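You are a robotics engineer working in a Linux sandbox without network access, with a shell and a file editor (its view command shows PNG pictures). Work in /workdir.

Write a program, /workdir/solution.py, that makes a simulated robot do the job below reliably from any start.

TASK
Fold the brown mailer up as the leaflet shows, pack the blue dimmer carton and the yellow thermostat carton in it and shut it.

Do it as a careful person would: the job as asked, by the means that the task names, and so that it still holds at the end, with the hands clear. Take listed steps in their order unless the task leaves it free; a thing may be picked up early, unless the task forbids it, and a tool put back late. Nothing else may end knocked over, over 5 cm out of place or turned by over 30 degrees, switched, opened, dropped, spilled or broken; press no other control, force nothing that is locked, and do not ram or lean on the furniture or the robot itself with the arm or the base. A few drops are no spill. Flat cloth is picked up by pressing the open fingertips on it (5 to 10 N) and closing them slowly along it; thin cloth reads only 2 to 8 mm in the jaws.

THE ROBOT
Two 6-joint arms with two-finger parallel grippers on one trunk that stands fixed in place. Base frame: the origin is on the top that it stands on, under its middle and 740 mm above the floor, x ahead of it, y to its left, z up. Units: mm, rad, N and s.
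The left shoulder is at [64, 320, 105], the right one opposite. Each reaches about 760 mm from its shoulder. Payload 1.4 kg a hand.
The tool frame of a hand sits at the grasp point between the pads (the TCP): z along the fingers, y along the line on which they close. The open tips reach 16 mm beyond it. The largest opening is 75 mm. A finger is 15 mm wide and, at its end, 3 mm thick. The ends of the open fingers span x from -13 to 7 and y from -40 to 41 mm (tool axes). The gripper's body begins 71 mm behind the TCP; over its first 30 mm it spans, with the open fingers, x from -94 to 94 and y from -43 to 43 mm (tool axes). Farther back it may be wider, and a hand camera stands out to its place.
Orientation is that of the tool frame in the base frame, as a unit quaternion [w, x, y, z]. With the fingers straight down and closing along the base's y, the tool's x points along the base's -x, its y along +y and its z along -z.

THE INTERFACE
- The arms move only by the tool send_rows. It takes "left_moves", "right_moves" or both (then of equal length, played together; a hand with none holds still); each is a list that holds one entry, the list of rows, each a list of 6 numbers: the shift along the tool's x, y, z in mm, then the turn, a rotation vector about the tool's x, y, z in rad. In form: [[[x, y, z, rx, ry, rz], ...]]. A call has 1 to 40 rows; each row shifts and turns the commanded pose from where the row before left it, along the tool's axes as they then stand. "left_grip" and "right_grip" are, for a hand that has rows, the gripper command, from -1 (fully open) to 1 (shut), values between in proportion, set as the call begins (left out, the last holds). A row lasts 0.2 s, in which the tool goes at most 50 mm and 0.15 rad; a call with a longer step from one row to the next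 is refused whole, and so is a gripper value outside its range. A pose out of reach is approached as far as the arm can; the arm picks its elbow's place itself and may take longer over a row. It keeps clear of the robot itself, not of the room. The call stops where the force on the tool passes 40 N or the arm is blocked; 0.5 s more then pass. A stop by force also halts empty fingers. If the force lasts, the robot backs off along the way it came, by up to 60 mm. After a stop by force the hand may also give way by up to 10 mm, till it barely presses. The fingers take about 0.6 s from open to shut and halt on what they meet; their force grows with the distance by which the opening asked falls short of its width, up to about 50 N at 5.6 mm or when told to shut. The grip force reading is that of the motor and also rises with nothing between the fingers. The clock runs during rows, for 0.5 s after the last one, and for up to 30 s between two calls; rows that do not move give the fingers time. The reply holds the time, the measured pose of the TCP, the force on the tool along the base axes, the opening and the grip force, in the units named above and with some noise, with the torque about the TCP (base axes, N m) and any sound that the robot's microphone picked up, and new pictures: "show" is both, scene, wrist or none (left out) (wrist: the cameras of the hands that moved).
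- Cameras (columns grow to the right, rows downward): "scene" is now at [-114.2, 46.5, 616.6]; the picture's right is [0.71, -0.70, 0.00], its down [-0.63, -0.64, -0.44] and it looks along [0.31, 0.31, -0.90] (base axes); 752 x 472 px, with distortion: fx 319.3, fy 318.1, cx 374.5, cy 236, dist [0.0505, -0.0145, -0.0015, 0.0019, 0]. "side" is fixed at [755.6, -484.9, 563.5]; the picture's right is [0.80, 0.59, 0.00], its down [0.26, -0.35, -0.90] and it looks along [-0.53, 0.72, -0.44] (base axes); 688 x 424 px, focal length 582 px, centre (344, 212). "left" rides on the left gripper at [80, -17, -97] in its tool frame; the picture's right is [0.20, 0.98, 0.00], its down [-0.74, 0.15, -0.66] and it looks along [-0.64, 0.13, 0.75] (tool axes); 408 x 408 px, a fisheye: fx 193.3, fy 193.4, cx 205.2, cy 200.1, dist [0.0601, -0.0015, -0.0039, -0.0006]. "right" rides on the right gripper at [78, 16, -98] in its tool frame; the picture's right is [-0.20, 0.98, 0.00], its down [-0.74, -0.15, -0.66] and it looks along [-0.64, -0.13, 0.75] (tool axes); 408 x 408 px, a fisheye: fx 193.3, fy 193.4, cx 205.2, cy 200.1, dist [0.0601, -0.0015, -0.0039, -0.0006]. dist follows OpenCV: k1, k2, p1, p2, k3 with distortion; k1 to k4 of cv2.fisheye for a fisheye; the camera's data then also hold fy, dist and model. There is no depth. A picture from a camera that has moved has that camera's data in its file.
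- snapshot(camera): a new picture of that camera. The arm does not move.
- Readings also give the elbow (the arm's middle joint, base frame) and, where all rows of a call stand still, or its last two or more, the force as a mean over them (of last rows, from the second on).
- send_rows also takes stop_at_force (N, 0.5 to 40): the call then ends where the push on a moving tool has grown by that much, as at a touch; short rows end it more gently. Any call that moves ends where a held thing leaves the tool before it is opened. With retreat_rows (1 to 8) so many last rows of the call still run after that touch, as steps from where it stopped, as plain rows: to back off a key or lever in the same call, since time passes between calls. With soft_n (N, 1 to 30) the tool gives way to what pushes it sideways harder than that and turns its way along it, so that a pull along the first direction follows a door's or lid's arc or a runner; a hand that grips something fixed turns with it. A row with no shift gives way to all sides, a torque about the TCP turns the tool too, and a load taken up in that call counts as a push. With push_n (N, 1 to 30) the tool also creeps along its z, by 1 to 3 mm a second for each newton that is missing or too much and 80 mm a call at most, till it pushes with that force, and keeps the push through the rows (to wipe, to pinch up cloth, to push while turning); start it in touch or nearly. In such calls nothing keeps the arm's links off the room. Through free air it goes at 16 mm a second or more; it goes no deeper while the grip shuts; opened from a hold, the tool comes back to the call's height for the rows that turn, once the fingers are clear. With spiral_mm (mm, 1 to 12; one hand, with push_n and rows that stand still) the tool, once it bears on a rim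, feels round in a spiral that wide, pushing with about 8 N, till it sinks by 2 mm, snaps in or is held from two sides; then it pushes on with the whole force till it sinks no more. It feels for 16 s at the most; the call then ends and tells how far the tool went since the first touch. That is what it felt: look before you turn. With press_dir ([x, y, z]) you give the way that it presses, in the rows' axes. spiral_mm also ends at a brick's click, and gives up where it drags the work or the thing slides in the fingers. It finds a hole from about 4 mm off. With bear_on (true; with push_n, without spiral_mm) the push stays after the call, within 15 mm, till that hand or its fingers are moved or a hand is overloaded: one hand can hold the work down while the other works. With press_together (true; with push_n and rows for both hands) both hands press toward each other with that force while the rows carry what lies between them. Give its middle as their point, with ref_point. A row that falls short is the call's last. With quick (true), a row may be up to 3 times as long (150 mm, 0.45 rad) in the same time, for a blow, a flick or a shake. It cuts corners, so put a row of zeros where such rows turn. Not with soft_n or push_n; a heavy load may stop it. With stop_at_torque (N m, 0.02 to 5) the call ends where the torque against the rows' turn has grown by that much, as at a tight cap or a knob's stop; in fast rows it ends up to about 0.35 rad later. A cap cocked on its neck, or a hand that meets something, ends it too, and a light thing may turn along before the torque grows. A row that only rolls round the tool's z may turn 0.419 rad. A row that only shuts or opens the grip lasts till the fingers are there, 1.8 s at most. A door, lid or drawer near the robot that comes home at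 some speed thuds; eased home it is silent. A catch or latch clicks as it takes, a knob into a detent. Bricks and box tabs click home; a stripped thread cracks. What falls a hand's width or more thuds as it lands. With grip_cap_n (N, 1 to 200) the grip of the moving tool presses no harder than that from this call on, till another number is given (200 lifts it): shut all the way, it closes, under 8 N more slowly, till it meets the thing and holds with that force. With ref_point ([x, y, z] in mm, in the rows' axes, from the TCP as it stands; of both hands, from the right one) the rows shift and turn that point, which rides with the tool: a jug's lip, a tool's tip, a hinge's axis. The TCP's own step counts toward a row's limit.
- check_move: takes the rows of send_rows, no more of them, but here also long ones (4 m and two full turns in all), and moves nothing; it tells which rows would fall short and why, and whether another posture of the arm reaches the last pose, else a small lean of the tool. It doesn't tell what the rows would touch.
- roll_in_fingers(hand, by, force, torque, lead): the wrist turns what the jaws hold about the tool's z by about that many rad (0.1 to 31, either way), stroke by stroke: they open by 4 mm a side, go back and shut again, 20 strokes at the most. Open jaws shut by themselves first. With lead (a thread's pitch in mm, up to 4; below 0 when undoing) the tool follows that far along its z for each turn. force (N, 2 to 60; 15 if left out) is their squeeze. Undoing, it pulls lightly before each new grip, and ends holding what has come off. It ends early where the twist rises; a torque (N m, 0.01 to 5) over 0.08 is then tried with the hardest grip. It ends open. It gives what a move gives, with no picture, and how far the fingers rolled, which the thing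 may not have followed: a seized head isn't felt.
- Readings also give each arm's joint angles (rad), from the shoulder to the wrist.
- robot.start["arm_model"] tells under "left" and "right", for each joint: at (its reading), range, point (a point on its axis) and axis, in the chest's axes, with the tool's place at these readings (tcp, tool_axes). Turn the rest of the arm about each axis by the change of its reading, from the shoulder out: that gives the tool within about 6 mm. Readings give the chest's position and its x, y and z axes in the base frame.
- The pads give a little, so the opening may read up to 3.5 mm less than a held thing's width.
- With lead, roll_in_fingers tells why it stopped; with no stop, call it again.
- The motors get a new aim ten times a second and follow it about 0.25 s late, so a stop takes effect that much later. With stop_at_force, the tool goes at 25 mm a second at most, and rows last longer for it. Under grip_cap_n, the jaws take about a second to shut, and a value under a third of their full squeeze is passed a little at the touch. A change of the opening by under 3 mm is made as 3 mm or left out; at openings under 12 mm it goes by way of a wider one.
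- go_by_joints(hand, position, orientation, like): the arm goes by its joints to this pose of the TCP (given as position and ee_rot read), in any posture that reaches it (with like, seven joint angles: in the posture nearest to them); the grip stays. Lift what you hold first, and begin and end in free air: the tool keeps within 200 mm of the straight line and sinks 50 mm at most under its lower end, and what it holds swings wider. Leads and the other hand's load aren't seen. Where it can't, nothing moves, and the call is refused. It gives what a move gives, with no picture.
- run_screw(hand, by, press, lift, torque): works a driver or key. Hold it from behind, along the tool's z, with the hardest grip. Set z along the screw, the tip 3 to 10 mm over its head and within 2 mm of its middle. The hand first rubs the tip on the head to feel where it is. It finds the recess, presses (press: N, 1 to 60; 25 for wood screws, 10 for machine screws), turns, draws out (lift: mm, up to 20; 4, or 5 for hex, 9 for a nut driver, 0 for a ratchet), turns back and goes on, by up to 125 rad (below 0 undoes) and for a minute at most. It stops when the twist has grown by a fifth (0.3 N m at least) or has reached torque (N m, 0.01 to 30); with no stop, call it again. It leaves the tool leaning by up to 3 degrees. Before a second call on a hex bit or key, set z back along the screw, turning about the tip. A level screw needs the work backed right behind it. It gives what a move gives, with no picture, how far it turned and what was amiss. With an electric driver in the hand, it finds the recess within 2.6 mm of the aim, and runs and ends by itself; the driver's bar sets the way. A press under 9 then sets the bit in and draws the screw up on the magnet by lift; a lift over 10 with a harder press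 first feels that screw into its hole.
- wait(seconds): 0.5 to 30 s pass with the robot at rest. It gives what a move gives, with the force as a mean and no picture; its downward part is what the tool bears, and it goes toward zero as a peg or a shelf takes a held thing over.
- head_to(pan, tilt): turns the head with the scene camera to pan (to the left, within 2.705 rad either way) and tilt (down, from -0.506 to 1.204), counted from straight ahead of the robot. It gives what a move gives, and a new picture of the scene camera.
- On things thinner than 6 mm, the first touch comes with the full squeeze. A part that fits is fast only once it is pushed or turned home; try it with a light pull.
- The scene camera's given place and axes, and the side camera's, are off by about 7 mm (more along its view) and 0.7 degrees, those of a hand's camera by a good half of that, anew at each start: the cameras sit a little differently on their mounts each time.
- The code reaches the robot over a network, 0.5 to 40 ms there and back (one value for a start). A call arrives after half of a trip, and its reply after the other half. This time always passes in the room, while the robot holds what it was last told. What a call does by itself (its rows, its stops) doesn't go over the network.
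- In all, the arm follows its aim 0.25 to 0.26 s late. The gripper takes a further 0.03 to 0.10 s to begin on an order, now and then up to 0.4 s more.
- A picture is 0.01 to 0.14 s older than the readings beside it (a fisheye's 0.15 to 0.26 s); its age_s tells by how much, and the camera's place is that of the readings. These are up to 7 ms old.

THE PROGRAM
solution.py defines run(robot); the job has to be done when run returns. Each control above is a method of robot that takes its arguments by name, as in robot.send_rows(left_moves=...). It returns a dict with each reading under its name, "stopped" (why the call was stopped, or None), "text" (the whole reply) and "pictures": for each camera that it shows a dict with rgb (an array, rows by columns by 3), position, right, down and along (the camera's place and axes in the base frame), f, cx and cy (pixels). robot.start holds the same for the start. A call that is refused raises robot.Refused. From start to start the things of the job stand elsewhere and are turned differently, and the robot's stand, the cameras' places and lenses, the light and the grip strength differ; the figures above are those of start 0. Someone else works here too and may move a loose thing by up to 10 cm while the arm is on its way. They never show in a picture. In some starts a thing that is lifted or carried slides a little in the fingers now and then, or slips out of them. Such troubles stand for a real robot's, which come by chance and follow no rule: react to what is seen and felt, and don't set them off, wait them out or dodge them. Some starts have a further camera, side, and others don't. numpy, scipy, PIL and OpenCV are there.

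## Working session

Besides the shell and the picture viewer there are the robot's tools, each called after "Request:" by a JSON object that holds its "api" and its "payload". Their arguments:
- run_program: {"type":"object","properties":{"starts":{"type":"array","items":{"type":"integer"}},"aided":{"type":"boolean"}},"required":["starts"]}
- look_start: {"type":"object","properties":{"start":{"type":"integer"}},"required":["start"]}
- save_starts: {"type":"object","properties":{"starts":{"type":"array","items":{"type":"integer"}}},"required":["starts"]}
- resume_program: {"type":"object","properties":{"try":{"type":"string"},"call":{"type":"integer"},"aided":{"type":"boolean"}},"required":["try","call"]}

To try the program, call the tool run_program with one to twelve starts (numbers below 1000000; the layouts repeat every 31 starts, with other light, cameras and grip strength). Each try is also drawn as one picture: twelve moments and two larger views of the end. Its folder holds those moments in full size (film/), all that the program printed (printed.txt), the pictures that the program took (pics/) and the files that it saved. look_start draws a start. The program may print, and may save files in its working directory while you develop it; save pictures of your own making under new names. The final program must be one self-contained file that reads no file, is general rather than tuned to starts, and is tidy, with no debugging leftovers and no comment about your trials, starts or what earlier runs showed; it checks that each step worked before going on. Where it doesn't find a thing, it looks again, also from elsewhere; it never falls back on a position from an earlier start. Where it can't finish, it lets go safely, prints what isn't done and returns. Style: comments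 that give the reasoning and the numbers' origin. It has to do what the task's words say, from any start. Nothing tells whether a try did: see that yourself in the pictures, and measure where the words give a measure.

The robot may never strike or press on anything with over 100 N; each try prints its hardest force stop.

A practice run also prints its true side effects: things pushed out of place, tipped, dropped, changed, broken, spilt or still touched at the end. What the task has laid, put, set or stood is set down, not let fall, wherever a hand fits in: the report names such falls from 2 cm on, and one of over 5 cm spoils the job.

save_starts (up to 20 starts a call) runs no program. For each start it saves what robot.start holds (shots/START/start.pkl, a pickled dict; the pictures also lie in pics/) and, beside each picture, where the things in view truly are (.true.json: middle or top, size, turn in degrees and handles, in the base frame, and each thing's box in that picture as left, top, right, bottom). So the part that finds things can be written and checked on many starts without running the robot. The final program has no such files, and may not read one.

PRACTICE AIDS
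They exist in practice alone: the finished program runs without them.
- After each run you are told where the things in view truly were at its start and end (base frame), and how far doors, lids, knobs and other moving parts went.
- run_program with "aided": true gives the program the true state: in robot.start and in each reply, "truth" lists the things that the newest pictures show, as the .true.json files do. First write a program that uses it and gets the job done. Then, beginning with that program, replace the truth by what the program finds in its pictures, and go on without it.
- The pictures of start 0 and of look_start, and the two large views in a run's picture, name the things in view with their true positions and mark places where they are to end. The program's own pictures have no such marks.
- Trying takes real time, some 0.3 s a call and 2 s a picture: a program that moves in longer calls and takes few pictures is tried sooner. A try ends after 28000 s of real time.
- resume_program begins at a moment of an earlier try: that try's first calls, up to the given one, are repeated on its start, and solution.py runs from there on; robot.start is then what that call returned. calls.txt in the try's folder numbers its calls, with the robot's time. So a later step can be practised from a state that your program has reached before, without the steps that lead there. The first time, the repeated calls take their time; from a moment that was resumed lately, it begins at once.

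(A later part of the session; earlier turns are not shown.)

```bash
cd /workdir; cat src/a_geom.py src/b2_model.py
```

```text
import cv2
import numpy as np
from scipy.ndimage import map_coordinates
from scipy.optimize import least_squares
from scipy.spatial.distance import cdist

RAD = np.pi / 180
UP = np.array([0., 0., 1.])


class Trouble(Exception):
    """A step could not be done; the text says which."""


# ------------------------------------------------------------------ geometry

def vec(*a):
    return np.array(a, float)


def unit(v):
    return np.asarray(v, float) / np.linalg.norm(v)


def rot(w):
    return cv2.Rodrigues(np.array(w, float))[0]


def rot_z(a):
    return rot([0, 0, a])


def rotvec(R):
    v = vec(R[2, 1] - R[1, 2], R[0, 2] - R[2, 0], R[1, 0] - R[0, 1]) / 2
    s, c = np.linalg.norm(v), (np.trace(R) - 1) / 2
    if c < -.9:
        return cv2.Rodrigues(R)[0][:, 0]
    return v * (np.arctan2(s, c) / s if s > 1e-9 else 1)


def from_quat(q):
    v = np.array(q[1:], float)
    return rot(unit(v) * 2 * np.arctan2(np.linalg.norm(v), q[0]))


def wrap(a):
    return (a + np.pi) % (2 * np.pi) - np.pi


def sind(a):
    return np.sin(np.asarray(a) * RAD)


def cosd(a):
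    return np.cos(np.asarray(a) * RAD)


def tool(tilt, toward, camera):
    """Tool axes: the fingers lean by `tilt` from straight down so that their tips lead in the
    direction `toward`; the camera side (tool x) faces `camera`. All three are in degrees."""
    upright = rot_z(camera * RAD) @ np.diag([1., -1., -1.])
    return rot(vec(sind(toward), -cosd(toward), 0) * tilt * RAD) @ upright


# ------------------------------------------------------------------ the arms' kinematics
# Link lengths and ranges are those of robot.start["arm_model"]. The wrist axes are such that
# the inverse has a closed form, so every row can be checked before it is sent.

JOINT_LOW = vec(-2.583, -1.536, .035, -1.536, -1.536, -2.059)
JOINT_HIGH = vec(3.019, 2.059, 3.054, 1.536, 1.536, 2.059)
JOINT_STIFFNESS = vec(80, 80, 80, 10, 10, 10) * 1e3      # N mm per rad, from sag under known pushes
WRIST_TO_TCP = vec(44, 0, 166.3)
TIP = vec(0, 0, 16)                      # middle of the fingertips, in tool axes


def forward(q, shoulder):
    a, b, c = np.cumsum(q[1:4])
    r = 20 + 264 * np.sin(a) + 245 * np.sin(b) - 60 * np.cos(b) + 74 * np.sin(c)
    z = 264 * np.cos(a) + 245 * np.cos(b) + 60 * np.sin(b) + 74 * np.cos(c)
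    R = rot_z(q[0]) @ rot([0, c, 0]) @ rot([q[4], 0, 0]) @ rot_z(q[5])
    return shoulder + vec(r * np.cos(q[0]), r * np.sin(q[0]), z) + R @ WRIST_TO_TCP, R


def inverse(p, R, shoulder):
    """Joint angles for a TCP pose, and how far the arm is from being stretched out (100 mm as one)."""
    w = p - R @ WRIST_TO_TCP - shoulder
    q1 = np.arctan2(w[1], w[0])
    m = rot_z(-q1) @ R
    c = np.arctan2(m[0, 2], m[2, 2]) % (2 * np.pi)
    r, z = np.hypot(w[0], w[1]) - 20 - 74 * np.sin(c), w[2] - 74 * np.cos(c)
    fore, d = np.hypot(245, 60), np.hypot(r, z)
    e = np.arccos(np.clip((d * d - 264 ** 2 - fore ** 2) / (2 * 264 * fore), -1, 1))
    a = np.arctan2(r, z) - np.arctan2(fore * np.sin(e), 264 + fore * np.cos(e))
    q3 = e + np.arctan2(60, 245)
    q = vec(q1, a, q3, c - a - q3, -np.arcsin(np.clip(m[1, 2], -1, 1)), np.arctan2(m[1, 0], m[1, 1]))
    return q, (510 - d) / 100


def to_segment(points, a, b):
    u = np.clip((points - a) @ (b - a) / ((b - a) @ (b - a)), 0, 1)
    return np.linalg.norm(points - a - u[:, None] * (b - a), axis=1)


# Balls round the hand's camera, rack ends, fingertips and wrist (tool axes, radius); their sizes and
# those of the robot's foot, upper arm and mast are fitted to what check_move refuses.
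HAND_BALLS = vec([88, 0, -108, 20], [17, 0, -112, 20], [-79, 50, -72, 15], [-79, -50, -72, 15], [0, 35, -15, 24],
                 [0, -35, -15, 24], [-60, 0, -157, 40])


def body_gap(q, shoulder):
    """How far (mm) the hand is from its own arm and from the head's mast."""
    p, R = forward(q, shoulder)
    balls, out = HAND_BALLS[:, :3] @ R.T + p, vec(np.cos(q[0]), np.sin(q[0]), 0)
    pivot = shoulder + 20 * out
    elbow = pivot + 264 * (np.sin(q[1]) * out + np.cos(q[1]) * UP)
    rods = ((shoulder - 105 * UP, pivot, 54), (pivot, elbow, 45), (vec(25, 0, 0), vec(-181, 0, 612), 35))
    return min((to_segment(balls, a, b) - HAND_BALLS[:, 3]).min() - radius for a, b, radius in rods)


def arm_balls(q, shoulder, opening):
    """Balls (x, y, z, radius) that wrap the whole arm: fingers, the plate that they run on, motor, camera, links."""
    p, R = forward(q, shoulder)
    w, camera = opening / 2, -17 * np.sign(shoulder[1])
    half = vec([0, w + 1, 9, 7], [-7, w + 3, -8, 12], [-14, w + 5, -32, 18], [-10, w + 8, -56, 18], [-48, w + 5, -50, 16],
               [-80, 33, -82, 18], [-44, 33, -84, 18], [-8, 33, -84, 18], [-78, 10, -72, 18])
    hand = np.vstack([np.stack([half, half * [1, -1, 1, 1]], 1).reshape(-1, 4), [-44, 0, -120, 32], [-44, 0, -162, 34],
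                      [10, camera * .4, -118, 12], [35, camera * .6, -114, 12], [60, camera * .8, -110, 12],
                      [86, camera, -104, 17]])
    out = vec(np.cos(q[0]), np.sin(q[0]), 0)
    upper, fore, last = (np.sin(a) * out + np.cos(a) * UP for a in np.cumsum(q[1:4]))
    wrist = p - R @ WRIST_TO_TCP
    links = [wrist - 74 * last - u * fore for u in np.linspace(0, 245, 8)] + [wrist + 58 * np.cross(last, np.cross(UP, out))]
    links += [shoulder + 20 * out + u * upper for u in np.linspace(0, 264, 7)]
    return np.vstack([np.c_[hand[:, :3] @ R.T + p, hand[:, 3]], np.c_[links, np.repeat([36, 45], [9, 7])]])


def gap_between(a, b):
    return (cdist(a[:, :3], b[:, :3]) - a[:, 3:] - b[:, 3]).min()


# ------------------------------------------------------------------ cameras

class View:
    """A picture with its lens and the best known place of its camera."""

    def __init__(self, picture):
        self.rgb = picture['rgb']
        self.fisheye = picture.get('model') == 'fisheye'
        self.dist = picture.get('dist', [0] * 5)
        self.focal = vec(picture['f'], picture.get('fy', picture['f']))
        self.centre = vec(picture['cx'], picture['cy'])
        u, _, v = np.linalg.svd(np.array([picture[k] for k in ('right', 'down', 'along')]).T)
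        self.R, self.t = u @ v, np.array(picture['position'], float)
        self.smooth = cv2.GaussianBlur(self.rgb.astype(np.float32), (0, 0), .7)

    def project(self, points, shift=None):
        """Pixels of points; far outside the picture for those that the lens cannot see."""
        R, t = (self.R, self.t) if shift is None else self.shifted(shift)
        c, d = (np.asarray(points, float) - t) @ R, self.dist
        if self.fisheye:
            r = np.hypot(c[..., 0], c[..., 1]) + 1e-9
            angle = np.arctan2(r, c[..., 2])
            a2 = angle * angle
            k = angle * (1 + a2 * (d[0] + a2 * (d[1] + a2 * (d[2] + a2 * d[3])))) / r
            x, y, seen = c[..., 0] * k, c[..., 1] * k, angle < 1.3
        else:
            z = np.maximum(c[..., 2], 1e-3)
            x, y = c[..., 0] / z, c[..., 1] / z
            r2 = x * x + y * y
            k, seen = 1 + r2 * (d[0] + r2 * (d[1] + r2 * d[4])), r2 < 2.6
            x, y = (x * k + 2 * d[2] * x * y + d[3] * (r2 + 2 * x * x),
                    y * k + d[2] * (r2 + 2 * y * y) + 2 * d[3] * x * y)
        return np.where(seen[..., None], np.stack([x, y], -1) * self.focal + self.centre, -1e4)

    def shifted(self, shift):
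        """The camera's pose after a small move: three mm, then three turns as mm at 200 mm."""
        return rot(shift[3:] / 200) @ self.R, self.t + shift[:3]

    def move(self, shift):
        self.R, self.t = self.shifted(shift)

    def jacobian(self, points, normals):
        """How far the points' pixels go along `normals` for each part of a small camera move."""
        uv = self.project(points)
        return np.array([((self.project(points, e) - uv) * normals).sum(1) for e in np.eye(6) * .01]).T / .01

    def across(self, points, tangents, outward):
        """Pixels of edge points and the edge's normals in the picture, pointing outward."""
        uv = self.project(points)
        along = self.project(points + tangents) - uv
        n = np.c_[along[:, 1], -along[:, 0]]
        n /= np.linalg.norm(n, axis=1)[:, None] + 1e-9
        return uv, n * np.sign(((self.project(points + outward) - uv) * n).sum(1))[:, None]


def sample(image, uv, outside=0.):
    return map_coordinates(image, [uv[..., 1], uv[..., 0]], order=1, cval=outside)


def profiles(image, uv, normals, reach, outside=0.):
    """The image across each edge point, at every half pixel up to `reach`."""
    s = np.arange(-reach, reach + .01, .5)
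    return s, sample(image, uv[:, None] + normals[:, None] * s[:, None], outside)


def peaks(s, strength, least):
    """Where each profile's edge strength peaks (the centroid of the peak), and whether it does."""
    k, top = strength.argmax(1), strength.max(1)
    w = np.clip(strength - top[:, None] / 2, 0, None) * (abs(np.arange(len(s)) - k[:, None]) < 4)
    return (w * s).sum(1) / (w.sum(1) + 1e-9), (top > least) & (k > 0) & (k < len(s) - 1)


# ------------------------------------------------------------------ the hinged mailer

def mirrored(half):
    return half + [(-x, y) for x, y in half[::-1]]


def panel_table():
    """name: (parent, a point of the crease, direction away from it, outline), all on the flat blank.
    Side panels are named with + or - for their side."""
    ear = [(90, 63), (145, 64.5), (145, 103.5), (119.5, 117.3), (90, 119.5)]
    table = {'floor': (None, (0, 0), (0, 1), mirrored([(93.3, -59), (93.3, 59)])),
             'front': ('floor', (0, -59), (0, -1), mirrored([(90, -121.3), (90, -59)])),
             'back': ('floor', (0, 59), (0, 1), mirrored([(90, 59), (90, 122)])),
             'lid': ('back', (0, 122), (0, 1), mirrored([(82.2, 122), (82.2, 236.2)])),
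             'tuck': ('lid', (0, 236.2), (0, 1), mirrored([(77, 236.2), (77, 270), (74, 281), (66, 289), (55, 291.5)]))}
    for s, side in ((1, '+'), (-1, '-')):
        for name, parent, x, outline in (
                ('front ear', 'front', 90, [(x, -y) for x, y in ear]), ('back ear', 'back', 90, ear),
                ('outer', 'floor', 93.3, [(93.3, -60), (156.3, -60), (156.3, 60), (93.3, 60)]),
                ('top', 'outer' + side, 156.3, [(156.3, -58), (163.1, -56), (163.1, 56), (156.3, 58)]),
                ('inner', 'top' + side, 163.1, [(163.1, -56), (223, -53), (223, 53), (163.1, 56)]),
                ('wing', 'lid', 82.2, [(82.2, 124), (100, 129), (116, 143.5), (128, 160), (135.5, 173), (135.5, 208),
                                       (82.2, 227.3)])):
            table[name + side] = (parent, (s * x, 0), (s, 0), [(s * x, y) for x, y in outline])
    return table


PANELS = panel_table()
MID = 1.5                                # the creases lie in the middle of the card


def panel_frames(angles):
    """For each panel the turn and shift that take its flat points to mailer axes; angles in degrees."""
    frames = {None: (np.eye(3), np.zeros(3))}
    for name, (parent, point, away, _) in PANELS.items():
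        (R, t), point = frames[parent], vec(*point, MID)
        fold = rot(vec(away[1], -away[0], 0) * angles.get(name, 0) * RAD)
        frames[name] = (R @ fold, t + R @ (point - fold @ point))
    return frames


def on_panel(angles, name, x, y, z=MID):
    R, t = panel_frames(angles)[name]
    return R @ vec(x, y, z) + t


def panel_cloud(outline, spacing=14):
    """Points all over a flat panel."""
    corners = np.array(outline, np.float32)
    (x0, y0), (x1, y1) = corners.min(0), corners.max(0)
    grid = [(x, y) for x in np.linspace(x0, x1, int((x1 - x0) / spacing) + 2)
            for y in np.linspace(y0, y1, int((y1 - y0) / spacing) + 2)]
    return np.array([(x, y, MID) for x, y in grid if cv2.pointPolygonTest(corners, (float(x), float(y)), True) > -4])


CLOUDS = {name: panel_cloud(panel[3]) for name, panel in PANELS.items()}


class Mailer:
    """What is known of the mailer: its pose (x, y, yaw) and its creases' angles in degrees."""

    def __init__(self, pose, angles=None):
        self.pose, self.angles = np.array(pose, float), dict(angles or {})

    def cloud(self):
        frames = panel_frames(self.angles)
        return placed(self.pose, np.vstack([points @ frames[name][0].T + frames[name][1] for name, points in CLOUDS.items()]))
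```

```bash
cd /workdir; cat src/c_arm.py
```

```text
# ------------------------------------------------------------------ moving

class Arm:
    """One arm. A `pose` is (fingertip middle, tool axes) as they truly lie in the base frame."""

    def __init__(self, name, start):
        self.name, self.side = name, 1 if name == 'right' else -1
        self.shoulder = vec(60, -300 * self.side, 105)
        self.offset = np.zeros(9)              # true less read: six joint angles, the shoulder's place
        self.read(start)
        self.command = self.reading
        view = View(start['pictures'][name])
        p, R = self.reading
        self.given_mount = self.mount = (R.T @ view.R, R.T @ (view.t - p))

    def read(self, reply):
        if self.name + '_position' in reply:
            self.reading = (vec(*reply[self.name + '_position']), from_quat(reply[self.name + '_ee_rot']))
            self.force = vec(*reply.get(self.name + '_mean force', reply[self.name + '_wrist_force']))
            self.opening = reply[self.name + '_gripper_width']

    def joints(self, read=None):
        return inverse(*(read or self.reading), self.shoulder)[0]

    def true_tcp(self, q, offset):
        return forward(q + offset[:6], self.shoulder + offset[6:])

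    def pose_at(self, q):
        p, R = self.true_tcp(q, self.offset)
        return p + R @ TIP, R

    def pose(self):
        return self.pose_at(self.joints())

    def aim(self):
        return self.pose_at(self.joints(self.command))

    def solve(self, pose):
        """The joint readings that put the hand at a pose, and their room (rad) to the limits;
        200 mm between the hand and the robot's body count as one radian."""
        p, R = pose[0] - pose[1] @ TIP, pose[1]
        q, stretch = inverse(p, R, self.shoulder + self.offset[6:])
        q = q - self.offset[:6]
        return q, min(stretch, self.joint_room(q))

    def joint_room(self, q):
        return min((q - JOINT_LOW).min(), (JOINT_HIGH - q).min(), body_gap(q, self.shoulder) / 200)

    def balls(self, q=None, opening=None):
        q = self.joints() if q is None else q
        return arm_balls(q + self.offset[:6], self.shoulder + self.offset[6:], self.opening if opening is None else opening)

    def room(self, poses):
        return min(self.solve(pose)[1] for pose in poses)

    def loaded(self, pose, force):
        """The pose to command so that the fingertips, at `pose`, press with `force` (N). The joints are
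        springs; across the fingers the hand gives 5 mm for each newton, far too much to leave out."""
        q = self.solve(pose)[0]
        tip = self.pose_at(q)[0]
        torque = np.array([(self.pose_at(q + e)[0] - tip) @ force for e in np.eye(6) * 1e-4]) / 1e-4
        bend = torque / JOINT_STIFFNESS
        # An arm that stays much over 100 mm behind its command counts as blocked.
        return self.pose_at(q + bend * min(1, 85 / (np.linalg.norm(self.pose_at(q + bend)[0] - tip) + 1e-9)))

    def camera_at(self, q, offset):
        p, R = self.true_tcp(q, offset)
        return R @ self.mount[0], p + R @ self.mount[1]


def find_route(arm, first, last, opening, obstacles):
    """Joint angles that lead from first to last clear of the table and of the obstacles (balls), or None.
    The way keeps 20 mm from everything, but for its ends, which may lie nearer."""
    def clearance(q):
        balls = arm.balls(q, opening)
        return min(gap_between(balls, obstacles), (balls[:, 2] - balls[:, 3]).min() - 3), balls[0, :3]

    ends = [clearance(first), clearance(last)]

    def free(a, b):
        steps = np.linspace(0, 1, int(abs(b - a).max() / .05) + 3)[1:]
        for u in steps[np.argsort(abs(steps - .5))]:
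            q = a + (b - a) * u
            gap, tip = clearance(q)
            need = min(20, *(least - 3 + .25 * np.linalg.norm(tip - end) for least, end in ends))
            if gap < need or arm.joint_room(q) < 0 or q[2] < .4:          # under 0.4 the elbow is about to straighten
                return False
        return True

    # Two trees grow from the ends, at random and ever wider, till they meet.
    random, trees = np.random.default_rng(0), ([[first]], [[last]])
    if free(first, last):
        return [last]
    for k in range(400):
        own, other = trees[k % 2], trees[1 - k % 2]
        q = first + (last - first) * random.random() + random.normal(size=6) * min(.15 + k / 200, .7) * vec(1, 1, 1, 1, .6, .6)
        way = min(own, key=lambda way: abs(way[-1] - q).max())
        q = np.clip(way[-1] + (q - way[-1]) * min(1, .5 / abs(q - way[-1]).max()), JOINT_LOW + .05, JOINT_HIGH - .05)
        if free(way[-1], q):
            own.append(way + [q])
            for rest in sorted(other, key=lambda way: abs(way[-1] - q).max())[:2]:
                if free(q, rest[-1]):
                    way = (own[-1] + rest[::-1])[::1 - k % 2 * 2]
                    short = [first]
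                    while len(way) > 1:
                        way = way[next((i for i in range(len(way) - 1, 1, -1) if free(way[0], way[i])), 1):]
                        short.append(way[0])
                    return short[1:]
    return None


class Body:
    """Both arms and the cameras. `things` are what they have to keep clear of; each gives a cloud() of points."""

    def __init__(self, robot):
        self.robot, self.things = robot, []
        self.left, self.right = self.arms = [Arm(name, robot.start) for name in ('left', 'right')]

    def take(self, reply):
        for arm in self.arms:
            arm.read(reply)
        return reply

    def other(self, arm):
        return self.left if arm is self.right else self.right

    def move(self, paths, step=25, rest=1, grip=None, **options):
        """Take each arm of `paths` straight through its poses, at `step` mm a row, then stand for `rest` rows."""
        paths = {arm: list(p) if isinstance(p, list) else [p] for arm, p in paths.items()}
        legs = max(1, *map(len, paths.values()))
        paths = {arm: ([arm.aim()] + p + (p[-1:] or [arm.aim()]) * legs) for arm, p in paths.items()}
        track = {arm: [] for arm in paths}
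        for k in range(legs):
            n = max(max(np.linalg.norm(p[k + 1][0] - p[k][0]) / step,
                        np.linalg.norm(rotvec(p[k][1].T @ p[k + 1][1])) / .11) for p in paths.values())
            for arm, p in paths.items():
                (a, A), (b, B) = p[k], p[k + 1]
                for u in np.linspace(0, 1, max(1, int(np.ceil(n))) + 1)[1:]:
                    q, room = arm.solve((a + (b - a) * u, A @ rot(rotvec(A.T @ B) * u)))
                    if room < .003:
                        raise Trouble(f'the {arm.name} hand cannot reach {b.round()}')
                    track[arm].append(q)
        self.send(track, rest, grip or {}, options)

    def travel(self, arm, pose, opening):
        """Take an arm through free air to a pose, round whatever is in the way."""
        q, (goal, room) = arm.joints(arm.command), arm.solve(pose)
        obstacles = np.vstack([self.other(arm).balls()] + [np.pad(thing.cloud(), ((0, 0), (0, 1))) for thing in self.things])
        route = room > .003 and find_route(arm, q, goal, max(opening, arm.opening), obstacles)
        if not route:
            raise Trouble(f'the {arm.name} hand has no way to {pose[0].round()}')
        track = []
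        for corner in route:
            fine = q + (corner - q) * np.linspace(0, 1, 9)[:, None]
            ends = [forward(angles, arm.shoulder) for angles in fine]
            rows = 8 * max(max(np.linalg.norm(b - a) / 30, np.linalg.norm(rotvec(A.T @ B)) / .12)
                           for (a, A), (b, B) in zip(ends, ends[1:]))
            track += list(q + (corner - q) * np.linspace(0, 1, int(rows) + 2)[1:, None])
            q = corner
        self.send({arm: track}, 1, {arm: opening}, {})

    def send(self, track, rest, grip, options):
        for arm, width in grip.items():
            options[arm.name + '_grip'] = float(np.clip(1 - width / 37.5, -1, 1))
        track = {arm: [forward(q, arm.shoulder) for q in angles + angles[-1:] * rest] for arm, angles in track.items()}
        for first in range(0, len(next(iter(track.values()))), 40):
            for arm, poses in track.items():
                rows = []
                for p, R in poses[first:first + 40]:
                    p0, R0 = arm.command
                    rows.append(np.r_[R0.T @ (p - p0), rotvec(R0.T @ R)].round(6).tolist())
                    arm.command = (p, R)
                options[arm.name + '_moves'] = [rows]
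            reply = self.take(self.robot.send_rows(**options))
            if reply['stopped'] or 'out of reach' in reply['text']:
                for arm in self.arms if reply['stopped'] else track:      # a stop unloads both arms
                    arm.command = arm.reading
                raise Trouble(reply['stopped'] or 'a hand fell short of its way')

    def holds(self, arm, least=.8):
        """Shut jaws read 0 when they are empty, and 1.9 on one layer of card."""
        return arm.opening > least

    def where(self, arm, expected):
        return arm.pose()[0]

    def touch(self, poses):
        """Lower hands till they bear on what should lie right under them at `poses`, and correct the arms'
        heights by it: pictures fix the height only to 4 mm, more than the card is thick."""
        def lowered(by):
            return {arm: (p - by * UP, R) for arm, (p, R) in poses.items()}

        self.move(lowered(-8), step=12, rest=0)
        for depth in (10, 16):
            self.move(lowered(depth), step=5, rest=2)
            # A free hand rests within 2 mm of its aim; 4.5 mm above it, it presses with about 5 N.
            landed = [arm for arm in poses if arm.pose()[0][2] - arm.aim()[0][2] > 4.5]
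            if len(landed) == len(poses):
                break
        for arm in landed:
            arm.offset[8] -= arm.pose()[0][2] - poses[arm][0][2]
        return landed

    def hand_view(self, arm):
        """A new picture of a hand's camera, placed by the calibrated arm."""
        view = View(self.robot.snapshot(camera=arm.name)['pictures'][arm.name])
        view.R, view.t = arm.camera_at(arm.joints(), arm.offset)
        return view
```

```bash
cd /workdir; cat src/f_fold.py src/g_side.py
```

```text
# ------------------------------------------------------------------ folding

class Rehearsal:
    """Stands in for the Body, moves nothing, and notes the least room that a step leaves to the joints."""

    def __init__(self, body, enough=-9):
        self.arms, self.enough, self.room, self.tightest, self.balls = body.arms, enough, 9, None, {}

    def move(self, paths, **_):
        for arm, poses in paths.items():
            for pose in poses if isinstance(poses, list) else [poses]:
                q, room = arm.solve(pose)
                self.balls[arm] = arm.balls(q, 30)
                if len(self.balls) == 2:
                    room = min(room, (gap_between(*self.balls.values()) - 10) / 200)
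                if room < self.room:
                    self.room, self.tightest = room, (arm, pose)
        if self.room < self.enough:
            raise Trouble('no room')

    def travel(self, arm, pose, opening):
        self.move({arm: pose})

    def touch(self, poses):
        self.move(poses)
        return list(poses)

    def holds(self, arm, least=0):
        return True

    def where(self, arm, expected):
        return expected


class Hand:
    """One hand at the mailer. Steps are written in mailer axes; side = -1 mirrors them in X.
    A waypoint is (point, attitude) or (point, attitude, force). The point is that of the trailing fingertip.
    An attitude is (tilt, toward, camera, pitch): the first three as for tool(), and by the pitch the
    fingertips swing away from the camera's side."""

    def __init__(self, body, arm, mailer, side):
        self.body, self.arm, self.mailer, self.side, self.opening = body, arm, mailer, side, 0

    def axes(self):
        return rot_z(self.mailer.pose[2]) @ np.diag([self.side, 1, 1])

    def pose(self, point, attitude, force=None):
        (tilt, toward, camera, pitch), yaw = attitude, self.mailer.pose[2]
        toward, camera = (90 + self.side * (a - 90) for a in (toward, camera))
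        R = rot_z(yaw) @ tool(tilt, toward, camera) @ rot([0, -pitch * RAD, 0])
        ahead = R[:, 1] * np.sign(R[:, 1] @ rot_z(yaw + toward * RAD)[:, 0])
        pose = placed(self.mailer.pose, [0, 0, 0]) + self.axes() @ point + ahead * self.opening / 2, R
        return pose if force is None else self.arm.loaded(pose, self.axes() @ force)

    def miss(self, point, attitude):
        """From a waypoint to where the fingertips are, in mailer axes."""
        expected = self.pose(point, attitude)[0]
        return self.axes().T @ (self.body.where(self.arm, expected) - expected)

    def go(self, *waypoints, opening=None, **options):
        if opening is not None:
            self.opening, options['grip'] = opening, {self.arm: opening}
        self.body.move({self.arm: [self.pose(*w) for w in waypoints]}, **options)

    def follow(self, *waypoints, **options):
        """Go through waypoints one at a time, and make up at each for what the fingertips fell short by at the last:
        the creases' forces are known only roughly, and the arm is soft."""
        lag = np.zeros(3)
        for point, attitude, *force in waypoints:
            self.go((point + lag, attitude, *force), **options)
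            lag -= .8 * self.miss(point, attitude)
            lag *= min(1, 30 / (np.linalg.norm(lag) + 1e-9))
            self.body.note(f'follow {point} lag {lag}')
        return lag

    def reach(self, point, attitude, opening=0):
        self.opening = opening
        self.body.travel(self.arm, self.pose(point, attitude), opening)

    def touch(self, point, attitude):
        self.body.touch({self.arm: self.pose(point, attitude)})

    def bear(self, point, attitude, force):
        """Set the fingertips on the card from right above and press on it."""
        self.go((point + 8 * UP, attitude), step=15, rest=0)
        self.go((point, attitude), (point, attitude, force), step=7)

    def grip(self, point, attitude, what):
        self.go((point, attitude), opening=0, rest=3)
        if not self.body.holds(self.arm):
            raise Trouble(f'the fingers missed the {what}')


class Crease:
    """A crease that lies on the table, by one of its points and the way in which its panel lies when flat."""

    def __init__(self, point, away):
        self.point, self.away = vec(*point, MID), vec(*away, 0)

    def ray(self, angle):
        return self.away * cosd(angle) + UP * sind(angle)

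    def at(self, angle, radius, outside=0):
        """A point of the panel when it is folded to `angle`, or a point so far off its outer side."""
        return self.point + self.ray(angle) * radius - self.ray(angle + 90) * outside

    def push(self, angle, radius, attitude, force=0, down=0):
        """The waypoint of a fingertip that pushes the panel to `angle`."""
        return self.at(angle, radius, 3), attitude, self.ray(angle + 90) * force - down * UP


def prise(hand, crease, length, attitude, angle, push, lift):
    """Lift a flap that lies flat by its bare edge, far enough to leave it standing a little open. No fingertip
    fits under the card, so it is pushed against the edge, thrice as hard as it has to lift, and holds by friction."""
    def edge(a, push, lift, inward=0):
        return crease.at(a, length + 2 - inward, .5), attitude, crease.ray(a + 90) * lift - crease.ray(a) * push

    before = crease.at(0, length + 14, .5)
    for _ in range(4):
        hand.touch(before, attitude)
        # It slides up to the edge while it bears on the table, so that it meets the edge at its very foot.
        hand.go((before, attitude, -4 * UP), edge(0, 4, -4, 8), edge(0, push, -4), step=8)
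        hand.go(*(edge(a, push, lift) for a in np.linspace(0, angle, 4)[1:]), step=14)
        # Had it slipped off, the push would have carried the hand some 4 mm a newton past the edge.
        point = edge(angle, 0, 0)[0]
        held = np.linalg.norm(point + hand.miss(point, attitude) - crease.point) > length - 2 * push
        hand.body.note(f'lifted {held}')
        back = [edge(angle - 8, 0, 0)] if held else [(edge(min(angle + 15, 42), 0, 0)[0], attitude)]
        hand.go(*back, (edge(angle - 8, 0, 0, -20)[0], attitude), (before + 8 * crease.away + 25 * UP, attitude), step=20)
        if held:
            return
    raise Trouble('a flap could not be lifted by its edge')


def take_edge(hand, crease, length, attitude, depth, what):
    """Grip a panel whose edge stands a little off the table. The hand cannot lie flatter than 36 degrees,
    so one finger goes under the edge and lifts the panel that far first."""
    hand.go((crease.at(0, length + 24) + 28 * UP, attitude), (crease.at(0, length + 16) + 9 * UP, attitude),
            (crease.at(0, length - 16) + 9 * UP, attitude), step=10, rest=0, opening=50)
    hand.go(*((crease.at(a, length - 25), attitude) for a in (12, 24, 36)), (crease.at(36, length - depth), attitude), step=16)
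    hand.body.note('under')
    hand.grip(crease.at(38, length - depth), attitude, what)


def press_over(wall, toward, pitch, tilts):
    """Waypoints that press a wall on to 160 degrees, from where it springs back to upright. From 140 degrees on its
    ears bear on the side flaps, so that takes 30 N; the push is kept so steep that the mailer does not slide."""
    return [wall.push(a, 50, (tilt, toward, 0, pitch), force, down)
            for tilt, (a, force, down) in zip(tilts, ((135, 5, 4), (148, 12, 5), (160, 26, 4)))]


def raise_back_wall(body, mailer, side):
    """Stand the back wall up, and leave the front wall a little open."""
    front, back = (Hand(body, arm, mailer, side) for arm in body.arms[::side])
    floor, front_wall, back_wall = Crease((-52, 59), (0, -1)), Crease((-52, -59), (0, -1)), Crease((-15, 59), (0, 1))

    # The back wall's crease is broken first, by lifting the floor. A crease is weaker once it has been bent;
    # lifted from the lid's end, the lid's own crease would give and the wall would never rise.
    on_wall, steep, upright = vec(-20, 92, 4), (15, -90, 0, 8), (4, 90, 0, 3)
    back.reach(on_wall + 45 * UP, steep)
    front.reach(floor.at(0, 210) + 45 * UP, upright)
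    back.bear(on_wall, steep, vec(0, -5, -26))
    prise(front, floor, 180.3, upright, 39, 11, 3)

    # That leaves the front wall's edge in the air. Gripped and brought down again, it holds the mailer.
    def gripped(angle):
        return front_wall.at(angle, 30), (90 - angle, 90, 0, 8)

    take_edge(front, floor, 180.3, gripped(38)[1], 32, 'front wall')
    front.go(*((floor.at(a, 118) + front_wall.ray(40) * 30, gripped(40)[1]) for a in (25, 12, 0)), (*gripped(40), -5 * UP), step=12)
    back.go((on_wall, steep), (on_wall + 60 * UP, steep), (vec(0, 220, 95), (25, -90, 0, 15)), (vec(0, 310, 85), (40, -90, 0, 20)))
    front.go((*gripped(55), vec(0, 8, -20)), step=10)
    body.note('held')

    # The back wall has no free edge: swung up by the tuck, it leaves room under the lid to push the wall itself.
    chain, low = Crease((10, 59), (0, 1)), (52, -90, 0, 14)

    def swung(angle, radius):
        return chain.at(angle, radius), (min(90 - angle, 54), -90, 0, min(14 + angle / 2, 30))

    take_edge(back, chain, 232.5, low, 45, 'tuck')
    back.go(*(swung(a, 187) for a in (50, 65, 80, 95, 80, 65, 50)), step=22, rest=0)
    back.go(swung(48, 186), opening=40, rest=2)
    back.go(swung(46, 255), (vec(10, 290, 110), (48, -90, 0, 25)))
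    back.go((vec(0, 250, 40), low), (vec(-15, 130, 22), low), (vec(-15, 90, 42), low), back_wall.push(88, 52, low),
            back_wall.push(105, 52, low, 4), opening=0, step=15)
    body.note('pushed')
    front.go((*gripped(35), vec(0, 10, -16)), step=10)                 # ducks under the lid
    back.go(back_wall.push(120, 51, (44, -90, 0, 14), 4, 2), *press_over(back_wall, -90, 14, (36, 30, 24)), step=7, rest=2)
    body.note('pressed')
    back.go(*(back_wall.push(a, 50, (tilt, -90, 0, 14)) for a, tilt in ((140, 34), (120, 44), (100, 52))),
            (vec(-15, 110, 45), low), (vec(0, 215, 50), low), step=15)
    front.go(gripped(35), step=12, rest=0)
    front.go((front_wall.at(24, 34, 2), gripped(38)[1]), opening=40, rest=1)
    front.go((front_wall.at(28, 85), gripped(38)[1]), (vec(-30, -190, 55), (40, 90, 0, 8)))
    mailer.angles.update(back=82, front=24)


def raise_front_wall(body, mailer, side):
    """Push the front wall over, from under its raised edge. The holder stands on the floor, before the lid."""
    hand, holder = (Hand(body, arm, mailer, side) for arm in body.arms[::side])
    wall, low = Crease((-52, -59), (0, -1)), (46, 90, 0, 4)
    on_floor, steep = vec(70, 8, 4), (10, 180, 0, 10)
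    hand.reach(wall.at(0, 95) + 35 * UP, low)
    holder.reach(on_floor + vec(10, 0, 70), steep)
    holder.bear(on_floor, steep, vec(0, -3, -25))
    body.note('held')
    hand.go((wall.at(0, 76) + 11 * UP, low), (wall.at(0, 51) + 11 * UP, low), step=10, rest=0)
    hand.follow(*(wall.push(a, 50, low, force) for a, force in ((40, 3), (60, 5), (80, 5), (100, 5), (120, 5), (137, 6))), step=8)
    hand.go(wall.push(146, 50, (41, 90, 0, 4), 15), wall.push(150, 50, (41, 90, 0, 4), 26), step=8, rest=2)
    body.note('pressed')
    hand.go(*(wall.push(a, 50, low) for a in (140, 120, 95)), (wall.at(50, 70), low), (wall.at(40, 120), (35, 90, 0, 8)), step=15)
    holder.go((on_floor, steep), (on_floor + vec(10, 0, 70), steep))
    mailer.angles['front'] = 82


def carry(body, mailer, side, goal):
    """Take the mailer by its standing front wall and slide it to the goal pose."""
    hand = Hand(body, body.arms[::side][1], mailer, side)
    wall, angle = Crease((45, -59), (0, -1)), mailer.angles['front']
    attitude = (90 - angle, 90, 0, 15)
    hand.reach(wall.at(angle, 90, 25), attitude, 50)
    hand.go((wall.at(angle, 35, 25), attitude), step=15, rest=0)
    hand.grip(wall.at(angle, 35), attitude, 'front wall')
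    body.note('gripped')
    start, path = mailer.pose, []
    for u in np.linspace(0, 1, 7)[1:]:
        mailer.pose = start + np.r_[(goal - start)[:2], wrap(goal[2] - start[2])] * u
        path.append(hand.pose(wall.at(angle, 35) + 2 * UP, attitude))
    body.move({hand.arm: path}, step=15)
    body.note('turned')
    hand.go((wall.at(angle, 34, 20), attitude), opening=40, rest=2)
    hand.go((wall.at(angle, 90, 20), attitude))


# ------------------------------------------------------------------ the double side walls

def side_hands(body, mailer, side):
    return (Hand(body, arm, mailer, side) for arm in body.arms[::side])


def fold_ears(body, mailer, side):
    """Sweep both ears of one side round till they lie almost on their walls; they spring back to square."""
    holder, hand = side_hands(body, mailer, side)
    on_floor, leaning = vec(0, -8, 4), (35, 0, -90, 15)

    def round_ear(end, angle, radius=42):
        # The push is low down, where it tips the ear's wall least.
        return vec(90 + radius * cosd(angle), end * (62 - radius * sind(angle)), 20)

    holder.reach(on_floor + vec(-30, 0, 75), leaning)
    front = [(round_ear(-1, a), (tilt, 90, 0, 28)) for a, tilt in ((-45, 22), (0, 22), (40, 20), (80, 8), (120, -8), (150, -16), (178, -16))]
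    hand.reach(front[0][0] + vec(15, -10, 60), front[0][1])
    holder.bear(on_floor, leaning, -25 * UP)
    hand.go(*front, step=10, rest=2)
    body.note('front ear')
    hand.go(front[-2], (vec(66, -22, 45), front[4][1]), (vec(100, -15, 85), (5, 180, -20, 20)), (vec(175, 40, 70), (35, 180, -90, 10)), step=18, rest=0)
    back = [(round_ear(1, a), attitude) for a, attitude in (
        (-42, (50, 180, -90, 0)), (0, (50, 180, -90, 0)), (40, (50, 178, -92, 0)), (80, (48, 160, -105, 0)), (120, (44, 135, -115, 0)),
        (150, (40, 120, -115, 0)), (182, (40, 115, -115, 0)))]
    hand.go((vec(175, 92, 35), back[0][1]), *back, step=10, rest=2)
    body.note('back ear')
    hand.go(back[-2], (vec(62, 15, 45), back[-2][1]), (vec(90, -10, 90), (30, 150, -90, 10)), step=18)
    holder.go((on_floor, leaning), (on_floor + vec(-30, 0, 75), leaning))
    mailer.angles.update({ear + '+-'[side < 0]: 85 for ear in ('front ear', 'back ear')})


def crease_inner_wall(body, mailer, side):
    """Fold the inner wall over on to the outer one, which the holder keeps flat. Once the outer wall stands,
    nothing backs it, and a push on the inner wall would only tip it."""
    holder, hand = side_hands(body, mailer, side)
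    on_wall, leaning, upright, low = vec(112, -5, 4), (42, 0, -90, 10), (4, 180, -90, 3), (42, 180, -90, 5)
    inner = Crease((160, 0), (1, 0))
    holder.reach(on_wall + vec(-10, 0, 85), leaning)
    hand.reach(inner.at(0, 85) + 45 * UP, upright)
    holder.bear(on_wall, leaning, vec(5, 0, -22))
    prise(hand, inner, 63, upright, 52, 11, 3)
    body.note('prised')
    hand.go((inner.at(0, 85) + 20 * UP, low), (inner.at(0, 76) + 5 * UP, low), (inner.at(0, 54) + 5 * UP, low), step=8, rest=0)
    hand.follow(*(inner.push(a, 52, low, force) for a, force in ((30, 2), (60, 3), (90, 3), (120, 3), (145, 3), (160, 4))), step=10)
    hand.go(*(inner.push(a, 52, low) for a in (130, 100, 70)), (inner.at(60, 100), low), step=15)
    body.note('folded')
    holder.go((on_wall, leaning), (on_wall + vec(-10, 0, 85), leaning))
```

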